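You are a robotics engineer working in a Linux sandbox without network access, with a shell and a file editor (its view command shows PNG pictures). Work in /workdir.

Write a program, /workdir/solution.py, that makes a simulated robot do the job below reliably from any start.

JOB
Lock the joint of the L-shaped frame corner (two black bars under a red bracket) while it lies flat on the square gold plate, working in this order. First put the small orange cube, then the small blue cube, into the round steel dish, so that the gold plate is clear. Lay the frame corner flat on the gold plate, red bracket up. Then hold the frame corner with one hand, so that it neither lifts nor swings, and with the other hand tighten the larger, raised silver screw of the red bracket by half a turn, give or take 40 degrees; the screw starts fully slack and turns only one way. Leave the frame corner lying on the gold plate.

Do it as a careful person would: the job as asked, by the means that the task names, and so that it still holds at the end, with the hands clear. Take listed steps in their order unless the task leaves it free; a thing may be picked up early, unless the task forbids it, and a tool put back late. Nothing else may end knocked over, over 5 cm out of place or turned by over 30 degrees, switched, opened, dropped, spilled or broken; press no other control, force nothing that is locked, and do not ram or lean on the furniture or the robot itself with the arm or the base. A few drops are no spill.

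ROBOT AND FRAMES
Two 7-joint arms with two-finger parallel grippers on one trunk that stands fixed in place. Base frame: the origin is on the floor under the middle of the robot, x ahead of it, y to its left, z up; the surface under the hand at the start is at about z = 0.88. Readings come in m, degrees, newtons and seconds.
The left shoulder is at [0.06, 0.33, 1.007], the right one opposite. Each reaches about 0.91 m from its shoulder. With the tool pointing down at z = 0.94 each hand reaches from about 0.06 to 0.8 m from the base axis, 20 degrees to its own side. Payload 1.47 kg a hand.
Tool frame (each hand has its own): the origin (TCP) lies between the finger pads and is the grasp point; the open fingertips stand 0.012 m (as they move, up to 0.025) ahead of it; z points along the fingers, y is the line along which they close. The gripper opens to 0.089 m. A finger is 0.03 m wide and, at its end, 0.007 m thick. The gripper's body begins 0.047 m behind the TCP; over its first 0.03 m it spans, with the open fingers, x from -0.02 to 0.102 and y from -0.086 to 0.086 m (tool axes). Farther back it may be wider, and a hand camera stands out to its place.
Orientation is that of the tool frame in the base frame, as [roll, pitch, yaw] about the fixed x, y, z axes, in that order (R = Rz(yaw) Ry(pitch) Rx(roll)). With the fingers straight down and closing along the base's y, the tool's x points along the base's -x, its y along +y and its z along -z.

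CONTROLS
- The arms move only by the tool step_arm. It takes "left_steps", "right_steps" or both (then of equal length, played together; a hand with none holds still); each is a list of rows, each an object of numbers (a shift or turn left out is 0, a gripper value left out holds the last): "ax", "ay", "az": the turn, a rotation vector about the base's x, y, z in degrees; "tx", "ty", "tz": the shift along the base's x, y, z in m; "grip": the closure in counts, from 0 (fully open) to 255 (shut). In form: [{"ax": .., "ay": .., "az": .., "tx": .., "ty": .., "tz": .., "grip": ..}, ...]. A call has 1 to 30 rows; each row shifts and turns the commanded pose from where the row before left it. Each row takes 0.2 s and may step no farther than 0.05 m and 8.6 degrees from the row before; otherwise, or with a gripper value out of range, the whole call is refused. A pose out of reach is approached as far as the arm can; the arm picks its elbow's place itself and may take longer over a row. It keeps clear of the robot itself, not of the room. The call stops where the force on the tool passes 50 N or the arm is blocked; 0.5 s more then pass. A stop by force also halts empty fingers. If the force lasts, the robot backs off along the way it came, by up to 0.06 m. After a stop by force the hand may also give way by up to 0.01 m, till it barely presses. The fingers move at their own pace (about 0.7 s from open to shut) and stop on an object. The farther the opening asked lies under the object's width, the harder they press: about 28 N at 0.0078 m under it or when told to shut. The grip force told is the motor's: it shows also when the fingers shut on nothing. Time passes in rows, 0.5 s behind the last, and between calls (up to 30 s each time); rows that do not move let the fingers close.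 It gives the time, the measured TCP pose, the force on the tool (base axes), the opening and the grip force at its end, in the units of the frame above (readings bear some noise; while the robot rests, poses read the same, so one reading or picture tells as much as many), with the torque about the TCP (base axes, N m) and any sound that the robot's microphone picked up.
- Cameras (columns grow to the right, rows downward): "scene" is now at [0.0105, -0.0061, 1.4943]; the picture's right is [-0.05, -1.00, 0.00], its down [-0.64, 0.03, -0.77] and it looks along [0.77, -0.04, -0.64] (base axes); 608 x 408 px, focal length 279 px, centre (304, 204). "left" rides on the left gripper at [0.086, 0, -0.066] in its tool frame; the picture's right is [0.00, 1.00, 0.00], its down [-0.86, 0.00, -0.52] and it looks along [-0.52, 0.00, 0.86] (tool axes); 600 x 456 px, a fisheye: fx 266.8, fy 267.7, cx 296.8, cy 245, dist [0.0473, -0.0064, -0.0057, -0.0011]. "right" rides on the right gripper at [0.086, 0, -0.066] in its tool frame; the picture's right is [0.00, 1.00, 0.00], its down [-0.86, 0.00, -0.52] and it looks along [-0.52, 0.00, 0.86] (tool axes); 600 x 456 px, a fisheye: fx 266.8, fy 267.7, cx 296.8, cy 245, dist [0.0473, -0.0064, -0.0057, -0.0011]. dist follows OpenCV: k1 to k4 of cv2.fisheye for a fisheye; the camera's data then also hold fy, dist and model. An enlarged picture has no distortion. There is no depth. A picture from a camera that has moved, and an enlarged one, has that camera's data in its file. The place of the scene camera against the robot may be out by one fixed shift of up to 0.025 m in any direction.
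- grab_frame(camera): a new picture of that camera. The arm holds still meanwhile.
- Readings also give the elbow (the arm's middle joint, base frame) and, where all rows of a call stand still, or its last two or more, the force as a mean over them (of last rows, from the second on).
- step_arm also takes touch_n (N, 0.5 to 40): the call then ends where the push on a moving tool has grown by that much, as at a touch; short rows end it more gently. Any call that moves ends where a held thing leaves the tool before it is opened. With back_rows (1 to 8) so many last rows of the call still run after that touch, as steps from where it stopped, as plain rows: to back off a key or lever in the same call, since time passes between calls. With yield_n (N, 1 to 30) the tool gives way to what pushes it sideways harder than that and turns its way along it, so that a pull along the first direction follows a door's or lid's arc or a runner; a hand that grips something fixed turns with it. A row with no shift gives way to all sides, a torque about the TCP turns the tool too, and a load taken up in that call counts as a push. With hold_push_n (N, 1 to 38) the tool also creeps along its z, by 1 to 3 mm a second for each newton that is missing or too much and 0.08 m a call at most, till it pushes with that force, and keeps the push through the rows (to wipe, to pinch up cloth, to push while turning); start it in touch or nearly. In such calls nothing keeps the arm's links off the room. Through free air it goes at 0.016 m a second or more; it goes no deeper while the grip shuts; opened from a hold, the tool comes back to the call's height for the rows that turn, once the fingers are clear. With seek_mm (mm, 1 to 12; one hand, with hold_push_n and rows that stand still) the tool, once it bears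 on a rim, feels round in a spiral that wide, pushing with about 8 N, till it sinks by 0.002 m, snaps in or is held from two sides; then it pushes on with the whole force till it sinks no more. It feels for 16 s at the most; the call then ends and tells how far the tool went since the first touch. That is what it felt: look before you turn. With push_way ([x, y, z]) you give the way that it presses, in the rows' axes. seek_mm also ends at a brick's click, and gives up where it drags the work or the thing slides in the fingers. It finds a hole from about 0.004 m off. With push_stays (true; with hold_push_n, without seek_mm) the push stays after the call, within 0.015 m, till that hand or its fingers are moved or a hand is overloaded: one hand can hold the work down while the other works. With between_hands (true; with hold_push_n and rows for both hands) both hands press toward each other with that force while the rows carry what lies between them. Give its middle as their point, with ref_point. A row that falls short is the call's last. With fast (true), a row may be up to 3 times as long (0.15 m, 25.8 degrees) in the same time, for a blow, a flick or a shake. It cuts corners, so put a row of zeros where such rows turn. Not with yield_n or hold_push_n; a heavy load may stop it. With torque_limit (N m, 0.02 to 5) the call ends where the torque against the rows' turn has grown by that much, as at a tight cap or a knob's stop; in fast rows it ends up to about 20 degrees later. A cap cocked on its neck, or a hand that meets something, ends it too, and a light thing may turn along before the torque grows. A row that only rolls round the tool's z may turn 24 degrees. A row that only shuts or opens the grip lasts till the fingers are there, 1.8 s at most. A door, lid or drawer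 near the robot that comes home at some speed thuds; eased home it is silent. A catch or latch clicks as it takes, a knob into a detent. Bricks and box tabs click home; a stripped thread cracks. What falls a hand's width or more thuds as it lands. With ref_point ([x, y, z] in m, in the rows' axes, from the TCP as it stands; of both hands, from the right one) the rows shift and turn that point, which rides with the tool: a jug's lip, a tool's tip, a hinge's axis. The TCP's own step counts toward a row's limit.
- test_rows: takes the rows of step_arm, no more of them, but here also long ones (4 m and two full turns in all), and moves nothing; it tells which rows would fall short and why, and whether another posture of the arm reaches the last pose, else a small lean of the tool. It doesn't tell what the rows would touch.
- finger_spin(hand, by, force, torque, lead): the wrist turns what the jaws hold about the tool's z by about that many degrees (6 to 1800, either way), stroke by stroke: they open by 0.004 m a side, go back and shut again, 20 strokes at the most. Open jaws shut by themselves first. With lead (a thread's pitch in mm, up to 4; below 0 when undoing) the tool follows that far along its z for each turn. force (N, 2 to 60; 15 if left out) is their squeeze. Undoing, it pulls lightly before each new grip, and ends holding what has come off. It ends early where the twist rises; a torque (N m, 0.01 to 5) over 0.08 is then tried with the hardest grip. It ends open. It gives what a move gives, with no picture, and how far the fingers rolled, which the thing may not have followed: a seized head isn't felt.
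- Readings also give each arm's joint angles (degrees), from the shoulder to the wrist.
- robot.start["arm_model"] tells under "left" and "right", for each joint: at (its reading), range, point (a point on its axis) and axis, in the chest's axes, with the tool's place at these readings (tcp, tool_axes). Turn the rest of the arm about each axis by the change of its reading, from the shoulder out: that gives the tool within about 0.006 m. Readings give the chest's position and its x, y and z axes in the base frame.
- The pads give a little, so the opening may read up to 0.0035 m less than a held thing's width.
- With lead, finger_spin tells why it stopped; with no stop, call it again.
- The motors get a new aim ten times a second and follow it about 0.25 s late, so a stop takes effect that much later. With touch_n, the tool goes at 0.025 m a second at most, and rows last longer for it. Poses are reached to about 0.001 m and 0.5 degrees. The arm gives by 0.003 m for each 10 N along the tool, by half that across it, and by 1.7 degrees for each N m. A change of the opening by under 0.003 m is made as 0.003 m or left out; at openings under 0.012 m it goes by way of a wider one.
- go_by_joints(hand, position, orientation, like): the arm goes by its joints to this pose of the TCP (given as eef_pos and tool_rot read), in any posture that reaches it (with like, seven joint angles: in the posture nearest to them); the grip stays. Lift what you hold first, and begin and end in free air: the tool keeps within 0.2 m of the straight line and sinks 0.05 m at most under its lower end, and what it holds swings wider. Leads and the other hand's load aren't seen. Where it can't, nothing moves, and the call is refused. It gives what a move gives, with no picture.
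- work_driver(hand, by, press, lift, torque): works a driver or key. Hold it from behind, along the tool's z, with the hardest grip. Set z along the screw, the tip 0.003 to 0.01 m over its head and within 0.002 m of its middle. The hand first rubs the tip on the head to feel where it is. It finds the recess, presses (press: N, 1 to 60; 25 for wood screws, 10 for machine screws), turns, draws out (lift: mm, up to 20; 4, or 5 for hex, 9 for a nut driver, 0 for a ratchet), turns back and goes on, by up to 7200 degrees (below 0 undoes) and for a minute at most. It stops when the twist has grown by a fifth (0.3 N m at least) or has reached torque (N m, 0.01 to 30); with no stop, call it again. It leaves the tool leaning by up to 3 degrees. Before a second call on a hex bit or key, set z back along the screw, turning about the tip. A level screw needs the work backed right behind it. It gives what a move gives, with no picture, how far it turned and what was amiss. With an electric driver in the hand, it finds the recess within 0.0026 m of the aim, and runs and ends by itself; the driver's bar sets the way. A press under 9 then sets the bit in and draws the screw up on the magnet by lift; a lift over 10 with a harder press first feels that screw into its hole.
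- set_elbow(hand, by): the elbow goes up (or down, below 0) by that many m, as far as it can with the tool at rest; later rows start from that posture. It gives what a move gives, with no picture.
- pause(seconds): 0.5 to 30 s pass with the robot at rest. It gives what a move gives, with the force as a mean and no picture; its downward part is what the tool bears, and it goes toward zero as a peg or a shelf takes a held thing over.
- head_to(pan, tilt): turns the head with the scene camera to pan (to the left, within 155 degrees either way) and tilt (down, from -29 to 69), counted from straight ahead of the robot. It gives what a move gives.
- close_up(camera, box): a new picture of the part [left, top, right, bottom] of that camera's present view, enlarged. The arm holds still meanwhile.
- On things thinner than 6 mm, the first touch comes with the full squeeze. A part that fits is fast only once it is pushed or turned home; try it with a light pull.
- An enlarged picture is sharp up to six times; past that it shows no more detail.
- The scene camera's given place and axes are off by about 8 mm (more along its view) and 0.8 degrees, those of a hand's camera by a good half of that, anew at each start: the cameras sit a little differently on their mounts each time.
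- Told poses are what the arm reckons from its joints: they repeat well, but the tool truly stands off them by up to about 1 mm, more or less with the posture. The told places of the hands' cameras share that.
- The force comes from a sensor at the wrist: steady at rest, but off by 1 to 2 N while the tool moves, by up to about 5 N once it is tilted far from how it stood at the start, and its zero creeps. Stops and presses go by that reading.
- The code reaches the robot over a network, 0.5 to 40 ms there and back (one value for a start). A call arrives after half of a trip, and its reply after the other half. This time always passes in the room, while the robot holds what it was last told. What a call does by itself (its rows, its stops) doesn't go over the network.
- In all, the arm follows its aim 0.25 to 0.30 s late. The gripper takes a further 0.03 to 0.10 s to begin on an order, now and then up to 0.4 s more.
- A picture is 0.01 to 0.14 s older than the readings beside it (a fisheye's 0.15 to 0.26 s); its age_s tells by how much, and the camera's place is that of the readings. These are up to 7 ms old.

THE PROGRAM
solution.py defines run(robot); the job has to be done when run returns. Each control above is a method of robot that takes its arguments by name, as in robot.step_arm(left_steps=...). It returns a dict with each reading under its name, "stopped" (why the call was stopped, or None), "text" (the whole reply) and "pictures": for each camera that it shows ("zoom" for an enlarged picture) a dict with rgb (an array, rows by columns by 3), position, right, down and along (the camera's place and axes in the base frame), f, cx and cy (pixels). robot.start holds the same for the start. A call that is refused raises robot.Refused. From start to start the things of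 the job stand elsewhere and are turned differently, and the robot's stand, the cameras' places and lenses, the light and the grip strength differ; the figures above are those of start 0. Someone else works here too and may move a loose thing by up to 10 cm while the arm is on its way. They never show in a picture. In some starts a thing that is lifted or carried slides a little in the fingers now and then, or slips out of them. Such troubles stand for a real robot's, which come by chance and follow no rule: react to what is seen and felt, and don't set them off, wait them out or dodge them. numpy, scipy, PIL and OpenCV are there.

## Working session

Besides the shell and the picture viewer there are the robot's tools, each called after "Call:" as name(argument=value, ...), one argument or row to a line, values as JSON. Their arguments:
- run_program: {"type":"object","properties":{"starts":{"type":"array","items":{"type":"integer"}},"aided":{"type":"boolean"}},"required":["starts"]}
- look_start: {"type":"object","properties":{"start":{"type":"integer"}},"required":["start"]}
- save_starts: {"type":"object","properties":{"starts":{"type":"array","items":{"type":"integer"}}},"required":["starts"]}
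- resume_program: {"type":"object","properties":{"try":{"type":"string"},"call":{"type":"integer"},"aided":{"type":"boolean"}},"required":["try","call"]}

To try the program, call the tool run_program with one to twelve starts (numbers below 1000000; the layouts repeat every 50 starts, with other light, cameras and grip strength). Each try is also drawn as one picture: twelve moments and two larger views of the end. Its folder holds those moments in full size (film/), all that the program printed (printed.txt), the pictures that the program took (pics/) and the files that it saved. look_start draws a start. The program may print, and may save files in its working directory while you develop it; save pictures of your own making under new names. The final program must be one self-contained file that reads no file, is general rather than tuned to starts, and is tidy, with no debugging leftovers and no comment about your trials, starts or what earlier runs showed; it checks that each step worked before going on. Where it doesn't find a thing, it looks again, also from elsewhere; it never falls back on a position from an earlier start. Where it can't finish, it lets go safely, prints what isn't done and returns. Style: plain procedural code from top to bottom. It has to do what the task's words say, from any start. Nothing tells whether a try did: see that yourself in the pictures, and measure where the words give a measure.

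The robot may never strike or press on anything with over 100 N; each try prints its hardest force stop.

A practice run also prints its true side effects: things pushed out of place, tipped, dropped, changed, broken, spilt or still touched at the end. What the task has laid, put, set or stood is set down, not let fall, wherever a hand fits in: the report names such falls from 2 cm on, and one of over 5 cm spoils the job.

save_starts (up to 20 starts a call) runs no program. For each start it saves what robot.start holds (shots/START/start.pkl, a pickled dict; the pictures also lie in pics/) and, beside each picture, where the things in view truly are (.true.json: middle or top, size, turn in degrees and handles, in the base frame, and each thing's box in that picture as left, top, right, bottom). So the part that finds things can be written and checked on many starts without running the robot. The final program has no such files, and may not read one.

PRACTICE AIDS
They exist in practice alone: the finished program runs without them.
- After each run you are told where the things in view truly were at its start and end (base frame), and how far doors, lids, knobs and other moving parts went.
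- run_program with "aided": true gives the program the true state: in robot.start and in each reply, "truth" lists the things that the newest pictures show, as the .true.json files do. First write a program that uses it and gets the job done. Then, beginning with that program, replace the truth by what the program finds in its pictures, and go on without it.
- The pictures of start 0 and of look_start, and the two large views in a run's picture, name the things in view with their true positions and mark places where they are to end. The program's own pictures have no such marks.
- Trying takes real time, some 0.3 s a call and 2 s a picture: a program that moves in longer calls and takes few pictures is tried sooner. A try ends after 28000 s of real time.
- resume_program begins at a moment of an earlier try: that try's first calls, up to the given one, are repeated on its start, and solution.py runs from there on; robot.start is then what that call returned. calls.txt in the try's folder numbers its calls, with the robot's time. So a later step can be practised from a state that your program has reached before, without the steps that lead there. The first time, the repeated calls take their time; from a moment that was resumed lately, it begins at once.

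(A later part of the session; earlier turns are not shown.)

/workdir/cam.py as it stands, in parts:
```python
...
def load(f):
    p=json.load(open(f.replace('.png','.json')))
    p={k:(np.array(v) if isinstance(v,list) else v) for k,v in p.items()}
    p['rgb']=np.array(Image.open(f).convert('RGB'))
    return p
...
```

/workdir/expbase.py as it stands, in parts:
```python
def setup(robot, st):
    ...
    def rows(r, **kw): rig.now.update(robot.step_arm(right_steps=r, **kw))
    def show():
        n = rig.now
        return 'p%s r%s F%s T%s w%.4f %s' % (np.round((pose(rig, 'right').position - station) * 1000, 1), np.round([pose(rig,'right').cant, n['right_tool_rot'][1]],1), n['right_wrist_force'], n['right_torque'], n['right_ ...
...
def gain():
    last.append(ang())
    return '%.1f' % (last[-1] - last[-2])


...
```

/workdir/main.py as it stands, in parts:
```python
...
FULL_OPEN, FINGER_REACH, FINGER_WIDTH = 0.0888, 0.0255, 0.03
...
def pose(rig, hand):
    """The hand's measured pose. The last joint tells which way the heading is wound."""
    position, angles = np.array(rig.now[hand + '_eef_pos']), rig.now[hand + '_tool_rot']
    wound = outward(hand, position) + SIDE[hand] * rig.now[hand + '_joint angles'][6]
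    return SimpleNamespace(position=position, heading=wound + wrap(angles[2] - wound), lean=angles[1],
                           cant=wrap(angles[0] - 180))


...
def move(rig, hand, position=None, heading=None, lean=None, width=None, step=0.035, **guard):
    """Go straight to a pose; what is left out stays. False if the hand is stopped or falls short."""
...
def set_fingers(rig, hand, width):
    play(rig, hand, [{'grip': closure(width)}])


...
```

Call:
resume_program(
  try="047_start315",
  call=144,
  aided=true,
)

```text
start 315: the program ran to its end; ended at 323 s after 76 calls; force stops 0; side effects: frame corner is still touched; picture: runs/048_start315/film.png
truly, at the start (base frame, m): orange test cube middle [0.47, 0.02, 0.891], turned -90.0 degrees; steel parts dish middle [0.611, 0.067, 0.901], turned 175.0 degrees; blue test cube middle [0.43, 0.08, 0.891], turned -90.0 degrees; frame corner middle [0.308, 0.031, 0.889], turned -91.0 degrees; gold build plate top [0.45, 0.05, 0.881], turned -90.0 degrees; frame corner screw middle [0.277, 0.054, 0.902], turned to -0.0 degrees (shut 0.0, open 1440.0); gold build plate middle [0.45, 0.05, 0.881], turned -90.0 degrees; spares case latch middle [0.606, -0.28, 0.965], slid to 0.0 (shut 0.0, open 0.026); spares case lid middle [0.666, -0.323, 0.977], turned to -0.0 degrees (shut 0.0, open 96.0); spares case middle [0.664, -0.321, 0.924], turned -125.0 degrees
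truly, at the end (base frame, m): orange test cube middle [0.634, 0.054, 0.904], turned -116.0 degrees; steel parts dish middle [0.611, 0.067, 0.901], turned 175.0 degrees; blue test cube middle [0.59, 0.076, 0.904], turned -116.0 degrees; frame corner middle [0.453, 0.045, 0.891], turned -179.0 degrees; gold build plate top [0.449, 0.051, 0.881], turned -89.0 degrees; frame corner screw middle [0.474, 0.077, 0.903], turned to 5.4 degrees (shut 0.0, open 1440.0); gold build plate middle [0.449, 0.051, 0.881], turned -89.0 degrees; white test cube middle [0.788, -0.01, 0.89], turned -65.0 degrees; spares case latch middle [0.606, -0.28, 0.965], slid to 0.0 (shut 0.0, open 0.026); filament dryer cord middle [0.859, 0.141, 0.891]; glass wash jar middle [0.59, 0.47, 0.925], turned -90.0 degrees; filament dryer dial middle [0.804, 0.33, 0.923], turned to 0.0 degrees (shut 0.0, open 180.0); spares case middle [0.664, -0.321, 0.924], turned -125.0 degrees; filament dryer plug middle [0.912, 0.17, 0.925], turned 0.0 degrees; spares case lid middle [0.666, -0.323, 0.977], turned to -0.0 degrees (shut 0.0, open 96.0)
truly, parts that move: frame corner screw turns from 0 (shut) to 1440 (open) degrees: -0 at the start, -0 to 5.4 on the way, 5.4 at the end; spares case latch slides from 0 (shut) to 26 (open) mm: 0 at the start, 0 to 0 on the way, 0 at the end; spares case lid turns from 0 (shut) to 96 (open) degrees: -0 at the start, -0 to -0 on the way, -0 at the end; filament dryer dial turns from 0 (shut) to 180 (open) degrees: 0 at the start, 0 to 0 on the way, 0 at the end
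pinch 0 23.5 2 -> 0.5 | p[-0.3  0.4  0.2] r[0.3 0. ] F[0.1, 0.9, -0.2] T[-0.04, 0.0, 0.03] w0.0083 
pinch -0.0008 23.5 2 -> 0.4 | p[-0.4  0.1 -1. ] r[0.1 0. ] F[0.2, 1.2, -0.1] T[-0.01, -0.03, 0.01] w0.0083 
pinch 0.002 23.5 2 -> 0.2 | p[0.3 0.3 1.5] r[0.1 0. ] F[0.0, 0.3, -0.1] T[-0.01, 0.0, 0.01] w0.0083 
pinch 0 23.5 12 -> 0.1 | p[-0.3  0.5  0. ] r[0.2 0. ] F[0.1, 0.6, 1.3] T[-0.03, -0.02, 0.02] w0.0083 
press 34 0 2 (0, 0, 0) 0 -> 1.2 | p[0.6 1.  4.2] r[ | p[ 1.  -0.8  4.5] r[ 1.8 -0.1] F[0.8, -0.2, 33.9] T[-0.04, -0.01, 0.05] w0.0000 
press 38 0 2 (0, 0, 0) 0 -> 0.1 | p[0.2 1.6 4.2] r[ | p[0.9 0.4 4.2] r[ 2.2 -0.1] F[-1.6, -2.2, 38.2] T[-0.05, 0.02, 0.06] w0.0000 
press 38 0 12 (0, 0, 0) 0 -> 0.2 | p[0.9 1.1 4.3] r[ | p[ 1.5 -0.7  4.2] r[ 1.9 -0.2] F[-1.0, -1.7, 38.3] T[-0.06, 0.07, 0.06] w0.0000 
press 38 0.004 2 (0, 0, 0) 0 -> 0.0 | p[1.6 1.2 4.4] r[ | p[ 2.2 -1.4  4.1] r[ 1.9 -0.1] F[-0.6, -3.3, 38.1] T[-0.09, 0.14, 0.03] w0.0000 
press 38 0.0065 2 (0, 0, 0) 0 -> 1.3 | p[1.4 1.2 4.2] r[ | p[1.7 0.  4.1] r[1.9 0.1] F[-1.3, -2.2, 39.0] T[-0.08, 0.05, 0.06] w0.0076 
press 38 0 2 (0, 0, 0) 0.002 -> 1.3 | p[1.6 1.5 4.2] r[ | p[ 2.3 -0.4  4.1] r[1.8 0.4] F[-2.4, -3.3, 41.0] T[-0.11, 0.09, 0.06] w0.0000 
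press 38 0 2 (0, 0.003, 0) 0 -> 0.1 | p[1.2 4.9 4. ] r[ | p[2.2 3.  4.3] r[1.9 0. ] F[1.0, -0.9, 36.6] T[-0.09, -0.02, 0.06] w0.0000
```

```bash
cd /workdir && cat >> expbase.py <<'E'


def level(push):
    z = Rotation.from_euler('xyz', rig.now['right_tool_rot'], degrees=True).apply([0, 0, 1])
    t = np.degrees(np.cross(z, (0, 0, -1)))
    rows([dict(ax=float(t[0]), ay=float(t[1])), {}, {}], hold_push_n=push, ref_point=[0, 0, -FINGER_REACH])


def press2(push=38, extra=0, lev=True, off=(0, 0, 0), slide=0, heading=23.5):
    up = station + (0, 0, 0.008) + off
    move(rig, 'right', up); move(rig, 'right', up, heading, 0, 0)
    rows([{}] * 12, hold_push_n=push, yield_n=1)
    if lev: level(push)
    if extra: rows([dict(tz=-extra)])
    a = show()
    kw = {} if extra else dict(hold_push_n=push)
    rows([dict(tx=slide / 4)] * 4 if slide else [dict(az=-23.5)] * 2, **kw)
    b = show()
    rows([dict(tz=0.01)] * 4); move(rig, 'right', up, width=0.018)
    print('press2', push, extra, lev, off, slide, '->', gain(), '\n    ', a, '\n    ', b)
E
cat > exp5.py <<'E'

def run(robot):
    setup(robot, [0.4744, 0.0769, 0.9273])
    press2(); press2(extra=0.003); press2(extra=0.0035, lev=False)
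    press2(off=(0, 0.0095, 0), slide=0.008, heading=0)
    press2(off=(0, -0.0095, 0), slide=-0.008, heading=0)
E
cat main.py expbase.py exp5.py > solution.py
```

```text
(no output)
```

Call:
resume_program(
  try="047_start315",
  call=144,
  aided=true,
)

```text
start 315: the program ran to its end; ended at 283 s after 43 calls; force stops 0; side effects: frame corner is still touched; picture: runs/049_start315/film.png
truly, at the start (base frame, m): orange test cube middle [0.47, 0.02, 0.891], turned -90.0 degrees; steel parts dish middle [0.611, 0.067, 0.901], turned 175.0 degrees; blue test cube middle [0.43, 0.08, 0.891], turned -90.0 degrees; frame corner middle [0.308, 0.031, 0.889], turned -91.0 degrees; gold build plate top [0.45, 0.05, 0.881], turned -90.0 degrees; frame corner screw middle [0.277, 0.054, 0.902], turned to -0.0 degrees (shut 0.0, open 1440.0); gold build plate middle [0.45, 0.05, 0.881], turned -90.0 degrees; spares case latch middle [0.606, -0.28, 0.965], slid to 0.0 (shut 0.0, open 0.026); spares case lid middle [0.666, -0.323, 0.977], turned to -0.0 degrees (shut 0.0, open 96.0); spares case middle [0.664, -0.321, 0.924], turned -125.0 degrees
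truly, at the end (base frame, m): orange test cube middle [0.634, 0.054, 0.904], turned -116.0 degrees; steel parts dish middle [0.611, 0.067, 0.901], turned 175.0 degrees; blue test cube middle [0.59, 0.076, 0.904], turned -116.0 degrees; frame corner middle [0.452, 0.045, 0.891], turned -179.0 degrees; gold build plate top [0.45, 0.051, 0.881], turned -89.0 degrees; frame corner screw middle [0.474, 0.076, 0.904], turned to 0.2 degrees (shut 0.0, open 1440.0); gold build plate middle [0.45, 0.051, 0.881], turned -89.0 degrees; spares case latch middle [0.606, -0.28, 0.965], slid to 0.0 (shut 0.0, open 0.026); filament dryer cord middle [0.859, 0.141, 0.891]; glass wash jar middle [0.59, 0.47, 0.925], turned -90.0 degrees; filament dryer dial middle [0.804, 0.33, 0.923], turned to 0.0 degrees (shut 0.0, open 180.0); spares case middle [0.664, -0.321, 0.924], turned -125.0 degrees; spares case lid middle [0.666, -0.323, 0.977], turned to -0.0 degrees (shut 0.0, open 96.0); power bank middle [0.832, -0.202, 0.904], turned -90.0 degrees
truly, parts that move: frame corner screw turns from 0 (shut) to 1440 (open) degrees: -0 at the start, -0 to 0.2 on the way, 0.2 at the end; spares case latch slides from 0 (shut) to 26 (open) mm: 0 at the start, 0 to 0 on the way, 0 at the end; spares case lid turns from 0 (shut) to 96 (open) degrees: -0 at the start, -0 to -0 on the way, -0 at the end; filament dryer dial turns from 0 (shut) to 180 (open) degrees: 0 at the start, 0 to 0 on the way, 0 at the end
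press2 38 0 True (0, 0, 0) 0 -> 0.1 
     p[0.7 2.3 4.3] r[0.  0.3] F[-1.0, -0.2, 38.0] T[-0.04, 0.01, 0.01] w0.0000  
     p[1.7 2.3 4.1] r[1.6 1.6] F[0.9, 0.8, 37.0] T[-0.07, -0.01, 0.06] w0.0000 
press2 38 0.003 True (0, 0, 0) 0 -> 0.0 
     p[0.7 2.1 4.1] r[0.  0.1] F[-3.1, -2.5, 42.9] T[-0.12, 0.12, 0.02] w0.0000  
     p[2.2 2.4 4.2] r[1.6 1.3] F[-1.0, -1.1, 41.8] T[-0.1, 0.02, 0.06] w0.0000 
press2 38 0.0035 False (0, 0, 0) 0 -> 0.1 
     p[0.5 0.7 4. ] r[ 0.6 -1.7] F[-3.3, -2.5, 42.8] T[-0.1, 0.07, 0.02] w0.0000  
     p[ 1.4 -0.5  4.2] r[ 2.1 -0.1] F[-2.5, -3.7, 42.4] T[-0.11, 0.1, 0.07] w0.0000 
press2 38 0 True (0, 0.0095, 0) 0.008 -> 0.0 
     p[-0.1 12.5 -2.8] r[-0.1 -0.3] F[0.1, 0.5, 38.0] T[-0.21, 0.0, 0.02] w0.0000  
     p[ 0.5 13.  -2.8] r[-0.4 -0.1] F[-13.9, -3.8, 40.0] T[-0.32, -0.14, -0.19] w0.0000 
press2 38 0 True (0, -0.0095, 0) -0.008 -> 0.0 
     p[ 1.4 -9.2 -2.4] r[ 0.2 -0.1] F[-0.6, -0.7, 37.0] T[-0.06, -0.06, 0.02] w0.0000  
     p[  0.2 -10.1  -2.1] r[ 0.6 -0.4] F[10.7, 3.3, 35.5] T[0.03, 0.02, 0.01] w0.0000
```

```bash
cd /workdir && cat >> expbase.py <<'E'


def tz(n=6):
    v = []
    for _ in range(n):
        rig.now.update(rig.robot.pause(seconds=0.5)); v.append(rig.now['right_torque'][2])
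    return np.mean(v)


def measure():
    R = 'right'
    move(rig, R, station + (0, 0, 0.003), 0, 0, 0.018); move(rig, R, station)
    t0 = tz(); set_fingers(rig, R, 0); out = []
    for k in range(4):
        rows([dict(az=-7)]); out.append(tz(3) - t0)
    set_fingers(rig, R, 0.018)
    print('pinch T', np.round(out, 3), 'gain', gain(), 't0 %.3f' % t0)
    move(rig, R, station + (0, 0, 0.0022), 0); set_fingers(rig, R, 0); out = []
    for k in range(8):
        rows([dict(tz=-0.0012), {}, {}]); out.append((rig.now['right_wrist_force'][2], round((pose(rig, R).position[2] - station[2]) * 1000, 1)))
    print('slide', out)
    rows([dict(tz=0.009)]); set_fingers(rig, R, 0.018)
    for push in (10, 20, 38):
        up = station + (0, 0, 0.008)
        move(rig, R, up); move(rig, R, up, 15, 0, 0)
        rows([{}] * 12, hold_push_n=push, yield_n=1); out = []
        for k in range(3):
            rows([dict(az=-10)], hold_push_n=push, push_stays=True); out.append(tz(3) - t0)
        f = rig.now['right_wrist_force']
        rows([dict(tz=0.01)] * 4); move(rig, R, up, width=0.018)
        print('press', push, np.round(out, 3), f, 'gain', gain())
E
cat > exp5.py <<'E'

def run(robot):
    setup(robot, [0.4744, 0.0769, 0.9273] if robot.start['right_eef_pos'][0] > 0.45 else [0.4224, 0.08, 0.9264])
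    measure()
E
cat main.py expbase.py exp5.py > solution.py
```

```text
(no output)
```

Call:
resume_program(
  try="047_start315",
  call=144,
  aided=true,
)

```text
start 315: the program ran to its end; ended at 328 s after 95 calls; force stops 0; side effects: frame corner is still touched; picture: runs/050_start315/film.png
truly, at the start (base frame, m): orange test cube middle [0.47, 0.02, 0.891], turned -90.0 degrees; steel parts dish middle [0.611, 0.067, 0.901], turned 175.0 degrees; blue test cube middle [0.43, 0.08, 0.891], turned -90.0 degrees; frame corner middle [0.308, 0.031, 0.889], turned -91.0 degrees; gold build plate top [0.45, 0.05, 0.881], turned -90.0 degrees; frame corner screw middle [0.277, 0.054, 0.902], turned to -0.0 degrees (shut 0.0, open 1440.0); gold build plate middle [0.45, 0.05, 0.881], turned -90.0 degrees; spares case latch middle [0.606, -0.28, 0.965], slid to 0.0 (shut 0.0, open 0.026); spares case lid middle [0.666, -0.323, 0.977], turned to -0.0 degrees (shut 0.0, open 96.0); spares case middle [0.664, -0.321, 0.924], turned -125.0 degrees
truly, at the end (base frame, m): orange test cube middle [0.634, 0.054, 0.904], turned -116.0 degrees; steel parts dish middle [0.611, 0.067, 0.901], turned 175.0 degrees; blue test cube middle [0.59, 0.076, 0.904], turned -116.0 degrees; frame corner middle [0.453, 0.045, 0.891], turned -179.0 degrees; gold build plate top [0.45, 0.05, 0.881], turned -90.0 degrees; frame corner screw middle [0.475, 0.077, 0.903], turned to 0.8 degrees (shut 0.0, open 1440.0); gold build plate middle [0.45, 0.05, 0.881], turned -90.0 degrees; spares case latch middle [0.606, -0.28, 0.965], slid to 0.0 (shut 0.0, open 0.026); filament dryer cord middle [0.859, 0.141, 0.891]; glass wash jar middle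 [0.59, 0.47, 0.925], turned -90.0 degrees; filament dryer dial middle [0.804, 0.33, 0.923], turned to 0.0 degrees (shut 0.0, open 180.0); spares case middle [0.664, -0.321, 0.924], turned -125.0 degrees; spares case lid middle [0.666, -0.323, 0.977], turned to -0.0 degrees (shut 0.0, open 96.0)
truly, parts that move: frame corner screw turns from 0 (shut) to 1440 (open) degrees: -0 at the start, -0 to 0.8 on the way, 0.8 at the end; spares case latch slides from 0 (shut) to 26 (open) mm: 0 at the start, 0 to 0 on the way, 0 at the end; spares case lid turns from 0 (shut) to 96 (open) degrees: -0 at the start, -0 to -0 on the way, -0 at the end; filament dryer dial turns from 0 (shut) to 180 (open) degrees: 0 at the start, 0 to 0 on the way, 0 at the end
pinch T [0.017 0.013 0.02  0.003] gain 0.2 t0 0.010
slide [(1.9, np.float64(1.8)), (3.7, np.float64(1.8)), (6.0, np.float64(1.8)), (7.9, np.float64(1.8)), (9.0, np.float64(1.8)), (10.2, np.float64(1.6)), (10.3, np.float64(0.8)), (11.4, np.float64(0.0))]
press 10 [0.01 0.   0.  ] [0.3, -0.8, 10.1] gain 0.2
press 20 [0.013 0.01  0.007] [-1.2, -0.5, 19.5] gain 0.1
press 38 [0.02 0.02 0.01] [-0.2, -0.6, 37.3] gain 0.3
```

Call:
resume_program(
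  try="045_start308",
  call=146,
  aided=true,
)

```text
start 308: the program ran to its end; ended at 337 s after 95 calls; force stops 0; side effects: frame corner is still touched; picture: runs/051_start308/film.png
truly, at the start (base frame, m): orange test cube middle [0.42, 0.02, 0.891], turned -90.0 degrees; steel parts dish middle [0.572, 0.07, 0.901], turned 169.0 degrees; blue test cube middle [0.38, 0.08, 0.891], turned -90.0 degrees; frame corner middle [0.294, -0.251, 0.889], turned 105.0 degrees; gold build plate top [0.4, 0.05, 0.881], turned -90.0 degrees; frame corner screw middle [0.33, -0.264, 0.902], turned to 0.0 degrees (shut 0.0, open 1440.0); spares case latch middle [0.556, -0.28, 0.965], slid to 0.0 (shut 0.0, open 0.026); gold build plate middle [0.4, 0.05, 0.881], turned -90.0 degrees; spares case lid middle [0.616, -0.323, 0.977], turned to -0.0 degrees (shut 0.0, open 96.0); spares case middle [0.614, -0.321, 0.924], turned -125.0 degrees
truly, at the end (base frame, m): orange test cube middle [0.594, 0.059, 0.904], turned -117.0 degrees; steel parts dish middle [0.572, 0.07, 0.901], turned 169.0 degrees; blue test cube middle [0.55, 0.08, 0.904], turned -117.0 degrees; frame corner middle [0.401, 0.048, 0.891], turned -179.0 degrees; gold build plate top [0.4, 0.05, 0.881], turned -90.0 degrees; frame corner screw middle [0.422, 0.08, 0.903], turned to 50.4 degrees (shut 0.0, open 1440.0); gold build plate middle [0.4, 0.05, 0.881], turned -90.0 degrees; white test cube middle [0.738, -0.01, 0.89], turned -65.0 degrees; spares case latch middle [0.556, -0.28, 0.965], slid to 0.0 (shut 0.0, open 0.026); filament dryer cord middle [0.809, 0.141, 0.891]; glass wash jar middle [0.54, 0.47, 0.925], turned -90.0 degrees; filament dryer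 dial middle [0.754, 0.33, 0.923], turned to 0.0 degrees (shut 0.0, open 180.0); spares case middle [0.614, -0.321, 0.924], turned -125.0 degrees; filament dryer plug middle [0.862, 0.17, 0.925], turned 0.0 degrees; spares case lid middle [0.616, -0.323, 0.977], turned to -0.0 degrees (shut 0.0, open 96.0)
truly, parts that move: frame corner screw turns from 0 (shut) to 1440 (open) degrees: 0 at the start, 0 to 50.4 on the way, 50.4 at the end; spares case latch slides from 0 (shut) to 26 (open) mm: 0 at the start, 0 to 0 on the way, 0 at the end; spares case lid turns from 0 (shut) to 96 (open) degrees: -0 at the start, -0 to -0 on the way, -0 at the end; filament dryer dial turns from 0 (shut) to 180 (open) degrees: 0 at the start, 0 to 0 on the way, 0 at the end
pinch T [0.012 0.005 0.005 0.008] gain 0.3 t0 0.005
slide [(2.5, np.float64(1.9)), (4.0, np.float64(1.9)), (5.8, np.float64(1.8)), (8.9, np.float64(1.8)), (10.5, np.float64(1.6)), (11.0, np.float64(1.5)), (12.3, np.float64(1.3)), (12.5, np.float64(0.5))]
press 10 [0.005 0.005 0.015] [-0.8, -2.0, 10.1] gain 0.2
press 20 [0.008 0.025 0.035] [-1.1, -2.0, 20.7] gain 20.2
press 38 [0.025 0.035 0.035] [-0.3, -2.2, 38.6] gain 29.7
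```

```bash
cd /workdir && cat >> expbase.py <<'E'


def top_mu(push=10, off=0):
    up = station + (0, off, 0.008)
    move(rig, 'right', up); move(rig, 'right', up, 0, 0, 0)
    rows([{}] * 12, hold_push_n=push, yield_n=1); out = []
    for k in range(7):
        rows([dict(tx=0.0015)], hold_push_n=push); f = rig.now['right_wrist_force']
        out.append('%.1f/%.1f@%.1f' % (f[0], f[2], (pose(rig, 'right').position[0] - station[0]) * 1000))
    rows([dict(tz=0.01)] * 3); move(rig, 'right', up, width=0.018)
    print('top_mu', push, off, ' '.join(out), 'gain', gain())


def rack(cant, push=38, slide=0.02, dy=0.0):
    up = station + (0, 0, 0.011)
    move(rig, 'right', up); move(rig, 'right', up + (-slide / 4, dy, 0), 0, 0, 0)
    rows([dict(ax=cant / 2)] * 2, ref_point=[0, 0, -FINGER_REACH])
    rows([{}] * 12, hold_push_n=push, push_way=[0, 0, -1], yield_n=1); a = show()
    rows([dict(tx=slide / 6)] * 6, hold_push_n=push, push_way=[0, 0, -1]); b = show()
    rows([dict(tx=-slide / 8, tz=0.01)] * 4); move(rig, 'right', up, 0, 0, width=0.018)
    print('rack', cant, slide, dy, '->', gain(), '\n    ', a, '\n    ', b)
E
cat > exp5.py <<'E'

def run(robot):
    setup(robot, [0.4744, 0.0769, 0.9273] if robot.start['right_eef_pos'][0] > 0.45 else [0.4224, 0.08, 0.9264])
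    top_mu(); top_mu(off=0.003)
    rack(8, slide=0.014, dy=0.002); rack(-10, slide=-0.014, dy=-0.002); rack(8, slide=-0.014, dy=0.002)
E
cat main.py expbase.py exp5.py > solution.py
```

```text
(no output)
```

Call:
resume_program(
  try="047_start315",
  call=144,
  aided=true,
)

```text
start 315: the program ran to its end; ended at 287 s after 52 calls; force stops 0; side effects: frame corner is still touched; picture: runs/052_start315/film.png
truly, at the start (base frame, m): orange test cube middle [0.47, 0.02, 0.891], turned -90.0 degrees; steel parts dish middle [0.611, 0.067, 0.901], turned 175.0 degrees; blue test cube middle [0.43, 0.08, 0.891], turned -90.0 degrees; frame corner middle [0.308, 0.031, 0.889], turned -91.0 degrees; gold build plate top [0.45, 0.05, 0.881], turned -90.0 degrees; frame corner screw middle [0.277, 0.054, 0.902], turned to -0.0 degrees (shut 0.0, open 1440.0); gold build plate middle [0.45, 0.05, 0.881], turned -90.0 degrees; spares case latch middle [0.606, -0.28, 0.965], slid to 0.0 (shut 0.0, open 0.026); spares case lid middle [0.666, -0.323, 0.977], turned to -0.0 degrees (shut 0.0, open 96.0); spares case middle [0.664, -0.321, 0.924], turned -125.0 degrees
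truly, at the end (base frame, m): orange test cube middle [0.634, 0.054, 0.904], turned -116.0 degrees; steel parts dish middle [0.611, 0.067, 0.901], turned 175.0 degrees; blue test cube middle [0.59, 0.076, 0.904], turned -116.0 degrees; frame corner middle [0.451, 0.045, 0.891], turned -179.0 degrees; gold build plate top [0.45, 0.05, 0.881], turned -90.0 degrees; frame corner screw middle [0.473, 0.077, 0.903], turned to 0.1 degrees (shut 0.0, open 1440.0); gold build plate middle [0.45, 0.05, 0.881], turned -90.0 degrees; spares case latch middle [0.606, -0.28, 0.965], slid to 0.0 (shut 0.0, open 0.026); filament dryer cord middle [0.859, 0.141, 0.891]; glass wash jar middle [0.59, 0.47, 0.925], turned -90.0 degrees; filament dryer dial middle [0.804, 0.33, 0.923], turned to 0.0 degrees (shut 0.0, open 180.0); spares case middle [0.664, -0.321, 0.924], turned -125.0 degrees; spares case lid middle [0.666, -0.323, 0.977], turned to -0.0 degrees (shut 0.0, open 96.0)
truly, parts that move: frame corner screw turns from 0 (shut) to 1440 (open) degrees: -0 at the start, -0 to 0.1 on the way, 0.1 at the end; spares case latch slides from 0 (shut) to 26 (open) mm: 0 at the start, 0 to 0 on the way, 0 at the end; spares case lid turns from 0 (shut) to 96 (open) degrees: -0 at the start, -0 to -0 on the way, -0 at the end; filament dryer dial turns from 0 (shut) to 180 (open) degrees: 0 at the start, 0 to 0 on the way, 0 at the end
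top_mu 10 0 -2.4/10.6@0.0 -4.1/11.4@0.2 -4.9/10.1@1.4 -5.7/10.5@3.0 -4.0/9.5@4.4 -5.1/9.8@5.7 -4.9/11.0@7.0 gain 0.0
top_mu 10 0.003 -2.9/10.8@0.1 -4.1/11.1@0.7 -3.8/9.5@2.1 -3.8/9.5@3.1 -4.3/10.3@4.8 -4.2/10.2@6.0 -3.9/9.2@8.3 gain 0.0
rack 8 0.014 0.002 -> 0.1 
     p[-3.3 -0.2  3.8] r[ 9.3 -2. ] F[-2.1, -0.8, 37.9] T[-0.01, -0.09, 0.02] w0.0000  
     p[1.7 1.8 3.9] r[ 8.9 -0.7] F[-14.5, -2.6, 37.6] T[-0.07, 0.32, 0.02] w0.0000 
rack -10 -0.014 -0.002 -> 0.0 
     p[3.7 3.8 4.1] r[-9.6 -0.3] F[-0.2, -1.4, 38.6] T[-0.09, 0.12, 0.03] w0.0000  
     p[-0.9  2.3  4. ] r[-9.3 -1.2] F[14.1, 2.8, 37.2] T[0.02, -0.28, 0.02] w0.0000 
rack 8 -0.014 0.002 -> 0.0 
     p[ 4.3 -1.   4.1] r[ 9.4 -0.3] F[-1.0, -0.4, 38.4] T[-0.02, 0.14, 0.01] w0.0000  
     p[ 0.2 -2.1  4.7] r[ 9.9 -1.4] F[-0.9, -0.2, 1.9] T[-0.03, 0.03, 0.01] w0.0000 stopped in row 6 (right hand):
```

```bash
cd /workdir && python3 - <<'E'
import re,glob,numpy as np
out=[]
for r in glob.glob('runs/0[34]*/log.txt'):
    L=open(r).read()
    if 'station' not in L or int(r[5:8])<37: continue
    g=re.findall(r'fingers \[.*?\] ([\d.]+) ([\d.]+) F',L)
    t=[float(x) for x in re.findall(r'true ([-\d.]+) turned',L.split('station',1)[1].split(' press ')[0])]
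    d=np.diff(t)[:3]
    if len(d): out.append((float(g[0][1]),int(round(d.mean())),r[14:-8]))
print(' '.join('%.1f:%d'%o[:2] for o in sorted(out)))
E
grep -n "stopped" -A0 runs/052_start315/printed.txt | cut -c1-200 | tail -1
```

```text
20.8:6 21.0:1 21.4:1 21.8:17 21.8:26 22.7:34 22.9:29 23.1:8 23.3:14 23.3:24 23.8:30 23.9:46 25.9:45 26.2:46 26.8:45 26.8:45 26.8:46 26.9:44 27.3:45 27.4:27 27.5:46 27.6:41 27.6:45 27.6:46 27.6:46 27.7:45 27.7:46 27.8:44 27.8:45 27.8:46 27.8:46 27.8:46 27.8:46 27.9:46 27.9:46 28.0:30 28.0:30 28.0:45 28.0:45 28.0:45 28.0:46 28.0:46 28.0:46 28.1:42 28.1:45 28.1:46 28.2:46 28.2:47 28.3:42 28.3:45 28.3:46 28.3:46 28.4:46
11:     p[ 0.2 -2.1  4.7] r[ 9.9 -1.4] F[-0.9, -0.2, 1.9] T[-0.03, 0.03, 0.01] w0.0000 stopped in row 6 (right hand):
```

```bash
cd /workdir && cat >> expbase.py <<'E'


def press3(goal=46, width=0, off=(0, 0, 0), n=2, cant=-1.8):
    up = station + (0, 0, 0.008) + off
    move(rig, 'right', up); move(rig, 'right', up, 23.5, 0, width)
    rows([{}] * 12, hold_push_n=38)
    for _ in range(3):
        rows([dict(tz=-(goal - rig.now['right_wrist_force'][2]) / 2500), {}, {}])
    a = show()
    rows([dict(az=-47 / n)] * n); b = show()
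    rows([dict(tz=0.01)] * 4); move(rig, 'right', up, width=0.018)
    print('press3', goal, width, off, n, '->', gain(), '|', a[:17], b)


def driver(press):
    up = station + (0, 0, 0.010)
    move(rig, 'right', up); move(rig, 'right', up, 0, 0, 0)
    try:
        r = rig.robot.work_driver(hand='right', by=45, press=press, lift=4); rig.now.update(r)
        print([l[:300] for l in r['text'].split('\n') if not l.startswith(('left_', 'right_', 'chest', 'head', 'truth'))], show())
    except rig.robot.Refused as e:
        print('refused', e)
    move(rig, 'right', up, width=0.018); print('driver', gain())
E
cat > exp5.py <<'E'

def run(robot):
    setup(robot, [0.4744, 0.0769, 0.9273] if robot.start['right_eef_pos'][0] > 0.45 else [0.4224, 0.08, 0.9264])
    press3(); press3(n=12); press3(off=(0, -0.0015, 0)); press3(width=0.005, off=(0, -0.0015, 0))
    driver(55)
E
cat main.py expbase.py exp5.py > solution.py
```

```text
(no output)
```

Call:
resume_program(
  try="047_start315",
  call=144,
  aided=true,
)

```text
start 315: the program ran to its end; ended at 288 s after 47 calls; force stops 0; side effects: frame corner is still touched; picture: runs/053_start315/film.png
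truly, at the start (base frame, m): orange test cube middle [0.47, 0.02, 0.891], turned -90.0 degrees; steel parts dish middle [0.611, 0.067, 0.901], turned 175.0 degrees; blue test cube middle [0.43, 0.08, 0.891], turned -90.0 degrees; frame corner middle [0.308, 0.031, 0.889], turned -91.0 degrees; gold build plate top [0.45, 0.05, 0.881], turned -90.0 degrees; frame corner screw middle [0.277, 0.054, 0.902], turned to -0.0 degrees (shut 0.0, open 1440.0); gold build plate middle [0.45, 0.05, 0.881], turned -90.0 degrees; spares case latch middle [0.606, -0.28, 0.965], slid to 0.0 (shut 0.0, open 0.026); spares case lid middle [0.666, -0.323, 0.977], turned to -0.0 degrees (shut 0.0, open 96.0); spares case middle [0.664, -0.321, 0.924], turned -125.0 degrees
truly, at the end (base frame, m): orange test cube middle [0.634, 0.054, 0.904], turned -116.0 degrees; steel parts dish middle [0.611, 0.067, 0.901], turned 175.0 degrees; blue test cube middle [0.59, 0.076, 0.904], turned -116.0 degrees; frame corner middle [0.453, 0.045, 0.891], turned -179.0 degrees; gold build plate top [0.456, 0.059, 0.881], turned -88.0 degrees; frame corner screw middle [0.475, 0.077, 0.903], turned to 16.2 degrees (shut 0.0, open 1440.0); gold build plate middle [0.456, 0.059, 0.881], turned -88.0 degrees; spares case latch middle [0.606, -0.28, 0.965], slid to 0.0 (shut 0.0, open 0.026); filament dryer cord middle [0.859, 0.141, 0.891]; glass wash jar middle [0.59, 0.47, 0.925], turned -90.0 degrees; filament dryer dial middle [0.804, 0.33, 0.923], turned to 0.0 degrees (shut 0.0, open 180.0); spares case middle [0.664, -0.321, 0.924], turned -125.0 degrees; spares case lid middle [0.666, -0.323, 0.977], turned to -0.0 degrees (shut 0.0, open 96.0)
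truly, parts that move: frame corner screw turns from 0 (shut) to 1440 (open) degrees: -0 at the start, -0 to 16.2 on the way, 16.2 at the end; spares case latch slides from 0 (shut) to 26 (open) mm: 0 at the start, 0 to 0 on the way, 0 at the end; spares case lid turns from 0 (shut) to 96 (open) degrees: -0 at the start, -0 to -0 on the way, -0 at the end; filament dryer dial turns from 0 (shut) to 180 (open) degrees: 0 at the start, 0 to 0 on the way, 0 at the end
press3 46 0 (0, 0, 0) 2 -> 0.6 | p[3.  4.5 4.2] r[ p[5.4 3.2 4.1] r[ 2.  -0.6] F[-5.3, -7.3, 43.3] T[-0.17, 0.26, 0.09] w0.0000 
press3 46 0 (0, 0, 0) 12 -> 0.2 | p[3.2 3.5 4.2] r[ p[5.5 3.2 4.2] r[ 1.9 -0.2] F[-6.6, -7.5, 42.6] T[-0.19, 0.28, 0.09] w0.0000 
press3 46 0 (0, -0.0015, 0) 2 -> 0.2 | p[2.6 3.  4.2] r[ p[4.7 2.3 4.2] r[ 1.5 -0.7] F[-7.0, -8.9, 44.2] T[-0.19, 0.3, 0.09] w0.0000 
press3 46 0.005 (0, -0.0015, 0) 2 -> 15.2 | p[3.9 3.4 4.2] r[ p[6.1 1.6 4. ] r[ 1.8 -0.5] F[-6.3, -9.5, 44.1] T[-0.25, 0.34, 0.09] w0.0083 
['time_s: 286.4', 'turned: 0.0', 'stopped: shut, and nothing is held'] p[ 0.4 -0.9  9.6] r[-0.1  0. ] F[0.1, 0.2, -0.4] T[-0.02, 0.0, 0.01] w0.0000 shut, and nothing is held
driver 0.0
```

```bash
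cd /workdir && cat >> expbase.py <<'E'


def tilt():
    z = Rotation.from_euler('xyz', rig.now['right_tool_rot'], degrees=True).apply([0, 0, 1])
    return np.degrees(np.cross((0, 0, -1), z))


def press4(goal=38, width=0, corr=(-1.5, 1.1, 0), n=2, off=(0, 0, 0)):
    up = station + (0, 0, 0.008) + off
    corr = np.array(corr, float)
    move(rig, 'right', up); move(rig, 'right', up, 23.5, 0, width)
    w = rig.now['right_gripper_width']
    rows([dict(ax=corr[0], ay=corr[1])])
    rows([{}] * 12, hold_push_n=38, yield_n=1, push_way=[0, 0, -1])
    if goal > 38:
        for _ in range(2):
            rows([dict(tz=-(goal - rig.now['right_wrist_force'][2]) / 1900), {}, {}])
    a = np.round(tilt()[:2], 1), np.round((pose(rig, 'right').position - station) * 1000, 1)
    axis = Rotation.from_rotvec(corr, degrees=True).apply([0, 0, -47 / n])
    rows([dict(zip(('ax', 'ay', 'az'), axis.tolist()))] * n, **({} if goal > 38 else dict(hold_push_n=38))); b = show(); t = np.round(tilt()[:2], 1)
    rows([dict(tz=0.01)] * 4); move(rig, 'right', up, width=0.018)
    print('press4', goal, width, w, corr, n, '->', gain(), '|', *a, t, b)
E
cat > exp5.py <<'E'

def run(robot):
    setup(robot, [0.4744, 0.0769, 0.9273] if robot.start['right_eef_pos'][0] > 0.45 else [0.4224, 0.08, 0.9264])
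    press4(); press4(45); press4(38, 0.005); press4(45, 0.005); press4(45, 0.006); press4(45, corr=(-2.5, 1.1, 0)); press4(45, corr=(-0.7, 1.1, 0))
E
cat main.py expbase.py exp5.py > solution.py
```

```text
(no output)
```

Call:
resume_program(
  try="047_start315",
  call=144,
  aided=true,
)

```text
start 315: the program ran to its end; ended at 313 s after 68 calls; force stops 0; side effects: frame corner is still touched; picture: runs/054_start315/film.png
truly, at the start (base frame, m): orange test cube middle [0.47, 0.02, 0.891], turned -90.0 degrees; steel parts dish middle [0.611, 0.067, 0.901], turned 175.0 degrees; blue test cube middle [0.43, 0.08, 0.891], turned -90.0 degrees; frame corner middle [0.308, 0.031, 0.889], turned -91.0 degrees; gold build plate top [0.45, 0.05, 0.881], turned -90.0 degrees; frame corner screw middle [0.277, 0.054, 0.902], turned to -0.0 degrees (shut 0.0, open 1440.0); gold build plate middle [0.45, 0.05, 0.881], turned -90.0 degrees; spares case latch middle [0.606, -0.28, 0.965], slid to 0.0 (shut 0.0, open 0.026); spares case lid middle [0.666, -0.323, 0.977], turned to -0.0 degrees (shut 0.0, open 96.0); spares case middle [0.664, -0.321, 0.924], turned -125.0 degrees
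truly, at the end (base frame, m): orange test cube middle [0.634, 0.054, 0.904], turned -116.0 degrees; steel parts dish middle [0.611, 0.067, 0.901], turned 175.0 degrees; blue test cube middle [0.59, 0.076, 0.904], turned -116.0 degrees; frame corner middle [0.453, 0.044, 0.891], turned -179.0 degrees; gold build plate top [0.45, 0.052, 0.881], turned -89.0 degrees; frame corner screw middle [0.475, 0.076, 0.903], turned to 23.4 degrees (shut 0.0, open 1440.0); gold build plate middle [0.45, 0.052, 0.881], turned -89.0 degrees; spares case latch middle [0.606, -0.28, 0.965], slid to 0.0 (shut 0.0, open 0.026); filament dryer cord middle [0.859, 0.141, 0.891]; glass wash jar middle [0.59, 0.47, 0.925], turned -90.0 degrees; filament dryer dial middle [0.804, 0.33, 0.923], turned to 0.0 degrees (shut 0.0, open 180.0); spares case middle [0.664, -0.321, 0.924], turned -125.0 degrees; spares case lid middle [0.666, -0.323, 0.977], turned to -0.0 degrees (shut 0.0, open 96.0)
truly, parts that move: frame corner screw turns from 0 (shut) to 1440 (open) degrees: -0 at the start, -0 to 23.4 on the way, 23.4 at the end; spares case latch slides from 0 (shut) to 26 (open) mm: 0 at the start, 0 to 0 on the way, 0 at the end; spares case lid turns from 0 (shut) to 96 (open) degrees: -0 at the start, -0 to -0 on the way, -0 at the end; filament dryer dial turns from 0 (shut) to 180 (open) degrees: 0 at the start, 0 to 0 on the way, 0 at the end
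press4 38 0 0.0 [-1.5  1.1  0. ] 2 -> 0.1 | [-0.7  0.1] [0.9 1.2 4.1] [0.5 0.4] p[1.2 1.4 4.1] r[0.3 0.6] F[-2.4, -1.2, 39.0] T[-0.06, 0.04, 0.06] w0.0000 
press4 45 0 0.0 [-1.5  1.1  0. ] 2 -> 0.5 | [-0.5 -0.2] [0.9 1.7 4.3] [0.1 0.3] p[1.9 2.1 4.2] r[0.  0.3] F[-2.8, -2.6, 44.9] T[-0.12, 0.1, 0.07] w0.0000 
press4 38 0.005 0.0059 [-1.5  1.1  0. ] 2 -> 5.1 | [-0.8 -0.1] [0.6 1.7 4.3] [-0.2  0.4] p[2.4 0.3 4. ] r[-0.3  0.3] F[-0.8, -2.2, 38.8] T[-0.11, 0.07, 0.04] w0.0076 
press4 45 0.005 0.0059 [-1.5  1.1  0. ] 2 -> 5.3 | [-0.7 -0.5] [0.7 1.3 3.9] [-0.4  0.2] p[2.6 0.9 4.3] r[-0.4  0. ] F[0.2, -1.7, 43.1] T[-0.1, 0.07, 0.07] w0.0079 
press4 45 0.006 0.0059 [-1.5  1.1  0. ] 2 -> 7.1 | [-1.3 -0.3] [0.7 1.4 3.9] [-0.4  0.6] p[2.5 0.8 4. ] r[-0.6  0.4] F[-0.2, -2.5, 43.1] T[-0.13, 0.06, 0.04] w0.0079 
press4 45 0 0.0 [-2.5  1.1  0. ] 2 -> 5.2 | [-1.3 -0.2] [0.1 1.8 4.1] [-0.6  0.1] p[1.  2.7 4.2] r[-0.6 -0.2] F[-2.5, -1.0, 44.0] T[-0.09, 0.04, 0.06] w0.0000 
press4 45 0 0.0 [-0.7  1.1  0. ] 2 -> 0.1 | [ 0.5 -0.2] [0.3 2.6 4. ] [1.3 0.1] p[1.6 2.7 4.2] r[1.2 0.6] F[0.0, -0.5, 42.7] T[-0.09, -0.04, 0.01] w0.0000
```

```bash
cd /workdir && python3 - <<'E'
import re,numpy as np
L=open('runs/047_start315/log.txt').read()
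for blk in L.split('station')[1:]:
    t=[float(x) for x in re.findall(r'true ([-\d.]+) turned',blk.split('take_hold')[0])]
    print(round(t[0]),' '.join('%d'%round(x) for x in np.diff(t)))
E
grep -o "frame corner screw.\{0,400\}" shots/0/pics/*scene*.true.json | head -2 | cut -c1-500; python3 - <<'E'
import json,glob
for f in glob.glob('/workdir/shots/0/pics/*.true.json'):
    for t in json.load(open(f)):
        if 'screw' in t['name']: print(t)
E
```

```text
0 1 0 1 0 3 0 0 4 5 0 0 0 5 6 0 0 0 5 0 0 0 0 4 0 2 0 0 3 0
39 0 0 0 0 0 0 0 0 0 1 0 0 1 1 1 0 0 6 0 5 0 4 0 0 1 0 0 0 4
63 1 1 0 0 0 0 2 0 1 2 0 2 1 0 6 2 3 1 2 9 7 0 0 0 0 0 0 0 2
107 0 0 0 2 6 5 0 0 4 0 0 0 0 0 0 3 0 0 4 2 3 0 2 0 3 0 0 8 2
151 1 0 0 0 1 0 0 0 0 0 0 0 0 0 0 0 0 0 0 0 0 0 0 0 0 0 0 0 0
154 1 1 0 0 0 0 1 0 0 0 0 0 0 0 0 0 0 0 0 0 0 0 0 0 0 0 0 0 0
159 1 0 0 0 0 0 0 1 0 0 0 0 0 0 0 0 0 0 0 0 0 0 0 0 1 0 0 0 0Traceback (most recent call last):
  File "<stdin>", line 4, in <module>
TypeError: string indices must be integers, not 'str'
```

```bash
cd /workdir && for r in 022 023 024 025 026 028; do echo "== $r"; cut -c1-150 runs/${r}_start4/printed.txt | grep -v "^ " | head -12; done; awk '/^def run/{c++} c>=2' runs/027_start4/solution.py | cut -c1-170 | tail -32; grep -l "fast" runs/*/solution.py | head
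```

```text
== 022
0.0
== 023
0.0
== 024
== 025
== 026
phi 58 h -2: 16.6 0.9267 0.0084
phi 56 h 39: 18.6 0.9267 0.0084
phi 54 h 19: 19.0 0.9267 0.0084
phi 52 h -2: 7.3 0.9268 0.0084
phi 50 h 48: 7.5 0.9265 0.0084
phi 48 h 39: 8.8 0.9264 0.0084
phi 46 h 28: 6.9 0.9265 0.0084
phi 44 h 19: 4.0 0.9265 0.0084
phi 42 h 13: 2.8 0.9267 0.0084
phi 40 h 8: 4.3 0.9264 0.0084
phi 38 h 2: 2.0 0.9267 0.0084
phi 36 h -2: 1.0 0.9268 0.0084
== 028
base ['24.6 (z 0.9268 w 0.0084)', '21.5 (z 0.9269 w 0.0084)', '21.3 (z 0.9267 w 0.0084)']
dx5 ['21.8 (z 0.9269 w 0.0084)', '27.6 (z 0.9267 w 0.0084)', '28.2 (z 0.9265 w 0.0084)']
dx9 ['24.1 (z 0.9265 w 0.0084)', '21.5 (z 0.9270 w 0.0084)', '15.8 (z 0.9269 w 0.0084)']
dx-9 ['20.6 (z 0.9264 w 0.0084)', '11.6 (z 0.9269 w 0.0084)', '22.0 (z 0.9264 w 0.0084)']
dy2 ['17.9 (z 0.9270 w 0.0084)', '18.9 (z 0.9266 w 0.0084)', '8.8 (z 0.9271 w 0.0084)']
cant3 ['7.3 (z 0.9270 w 0.0087)', '12.9 (z 0.9265 w 0.0084)', '8.0 (z 0.9268 w 0.0087)']
cant6 ['9.0 (z 0.9274 w 0.0087)', '7.0 (z 0.9272 w 0.0087)', '10.9 (z 0.9272 w 0.0087)']
lean8 ['7.4 (z 0.9285 w 0.0084)', '6.5 (z 0.9288 w 0.0084)', '8.4 (z 0.9282 w 0.0084)']
dz1 ['15.5 (z 0.9272 w 0.0084)', '10.3 (z 0.9276 w 0.0084)', '7.7 (z 0.9272 w 0.0084)']
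dz-1 ['18.2 (z 0.9261 w 0.0084)', '20.3 (z 0.9261 w 0.0084)', '20.0 (z 0.9259 w 0.0084)']
base ['26.1 (z 0.9265 w 0.0084)', '24.1 (z 0.9269 w 0.0084)', '14.5 (z 0.9270 w 0.0084)']
    rig = SimpleNamespace(robot=robot, now=dict(robot.start), at={}, mount={}, turned=0)
    rig.now.update(robot.pause(seconds=0.5))
    def ang():
        r=robot.grab_frame(camera='right')
        return [t['now'] for t in r['truth'] if t['name']=='frame corner screw'][0]
    def st(rows,**kw): rig.now.update(robot.step_arm(right_steps=rows, **kw))
    def roll(by, n, **kw): st([{'az':by/n}]*n, **kw)
    def shut(): set_fingers(rig,'right',0)
    def A(): shut(); roll(-47.5,2)
    def B(): shut(); roll(-51.4,2,fast=True)
    def G():
        shut(); r=list(rig.now['right_tool_rot']); r[2]-=47.5
        t=rig.now['time_s']; rig.now.update(robot.go_by_joints(hand='right',position=rig.now['right_eef_pos'],orientation=r,like=rig.now['right_joint angles'])); print('d
    def H():
        t=rig.now['time_s']; rig.now.update(robot.finger_spin(hand='right',by=45,force=60)); print('dt',rig.now['time_s']-t, rig.now['right_tool_rot'])
    def I(): st([{'grip':255},{'az':-23.7},{'az':-23.7}])
    def I2(): st([{'grip':255,'az':-0.1},{'az':-23.7},{'az':-23.7}])
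    def I3(): st([{'grip':255,'az':-0.1},{'az':-0.1},{'az':-23.7},{'az':-23.7}])
    def W(): shut(); rig.now.update(robot.pause(seconds=3)); roll(-47.5,2)
    def R(): shut(); roll(4,1); roll(-47.5,2)
    def S(): shut(); roll(-71,3)
    a=ang()
    for f in (A,B,I,I2,I3,W,R,G,H):
      out=[]
      for k in range(3):
        h=24+wrap(55-a-24,60)
        roll(h-pose(rig,'right').heading,5)
        try: f()
        except robot.Refused as e: print(e)
        b=ang(); out.append('%.1f (z %.4f)'%(b-a,rig.now['right_eef_pos'][2])); a=b
        set_fingers(rig,'right',0.018)
      print(f.__name__,out)
runs/017_start7/solution.py
runs/018_start7/solution.py
runs/027_start4/solution.py
runs/028_start4/solution.py
runs/031_start13/solution.py
runs/032_start13/solution.py
```

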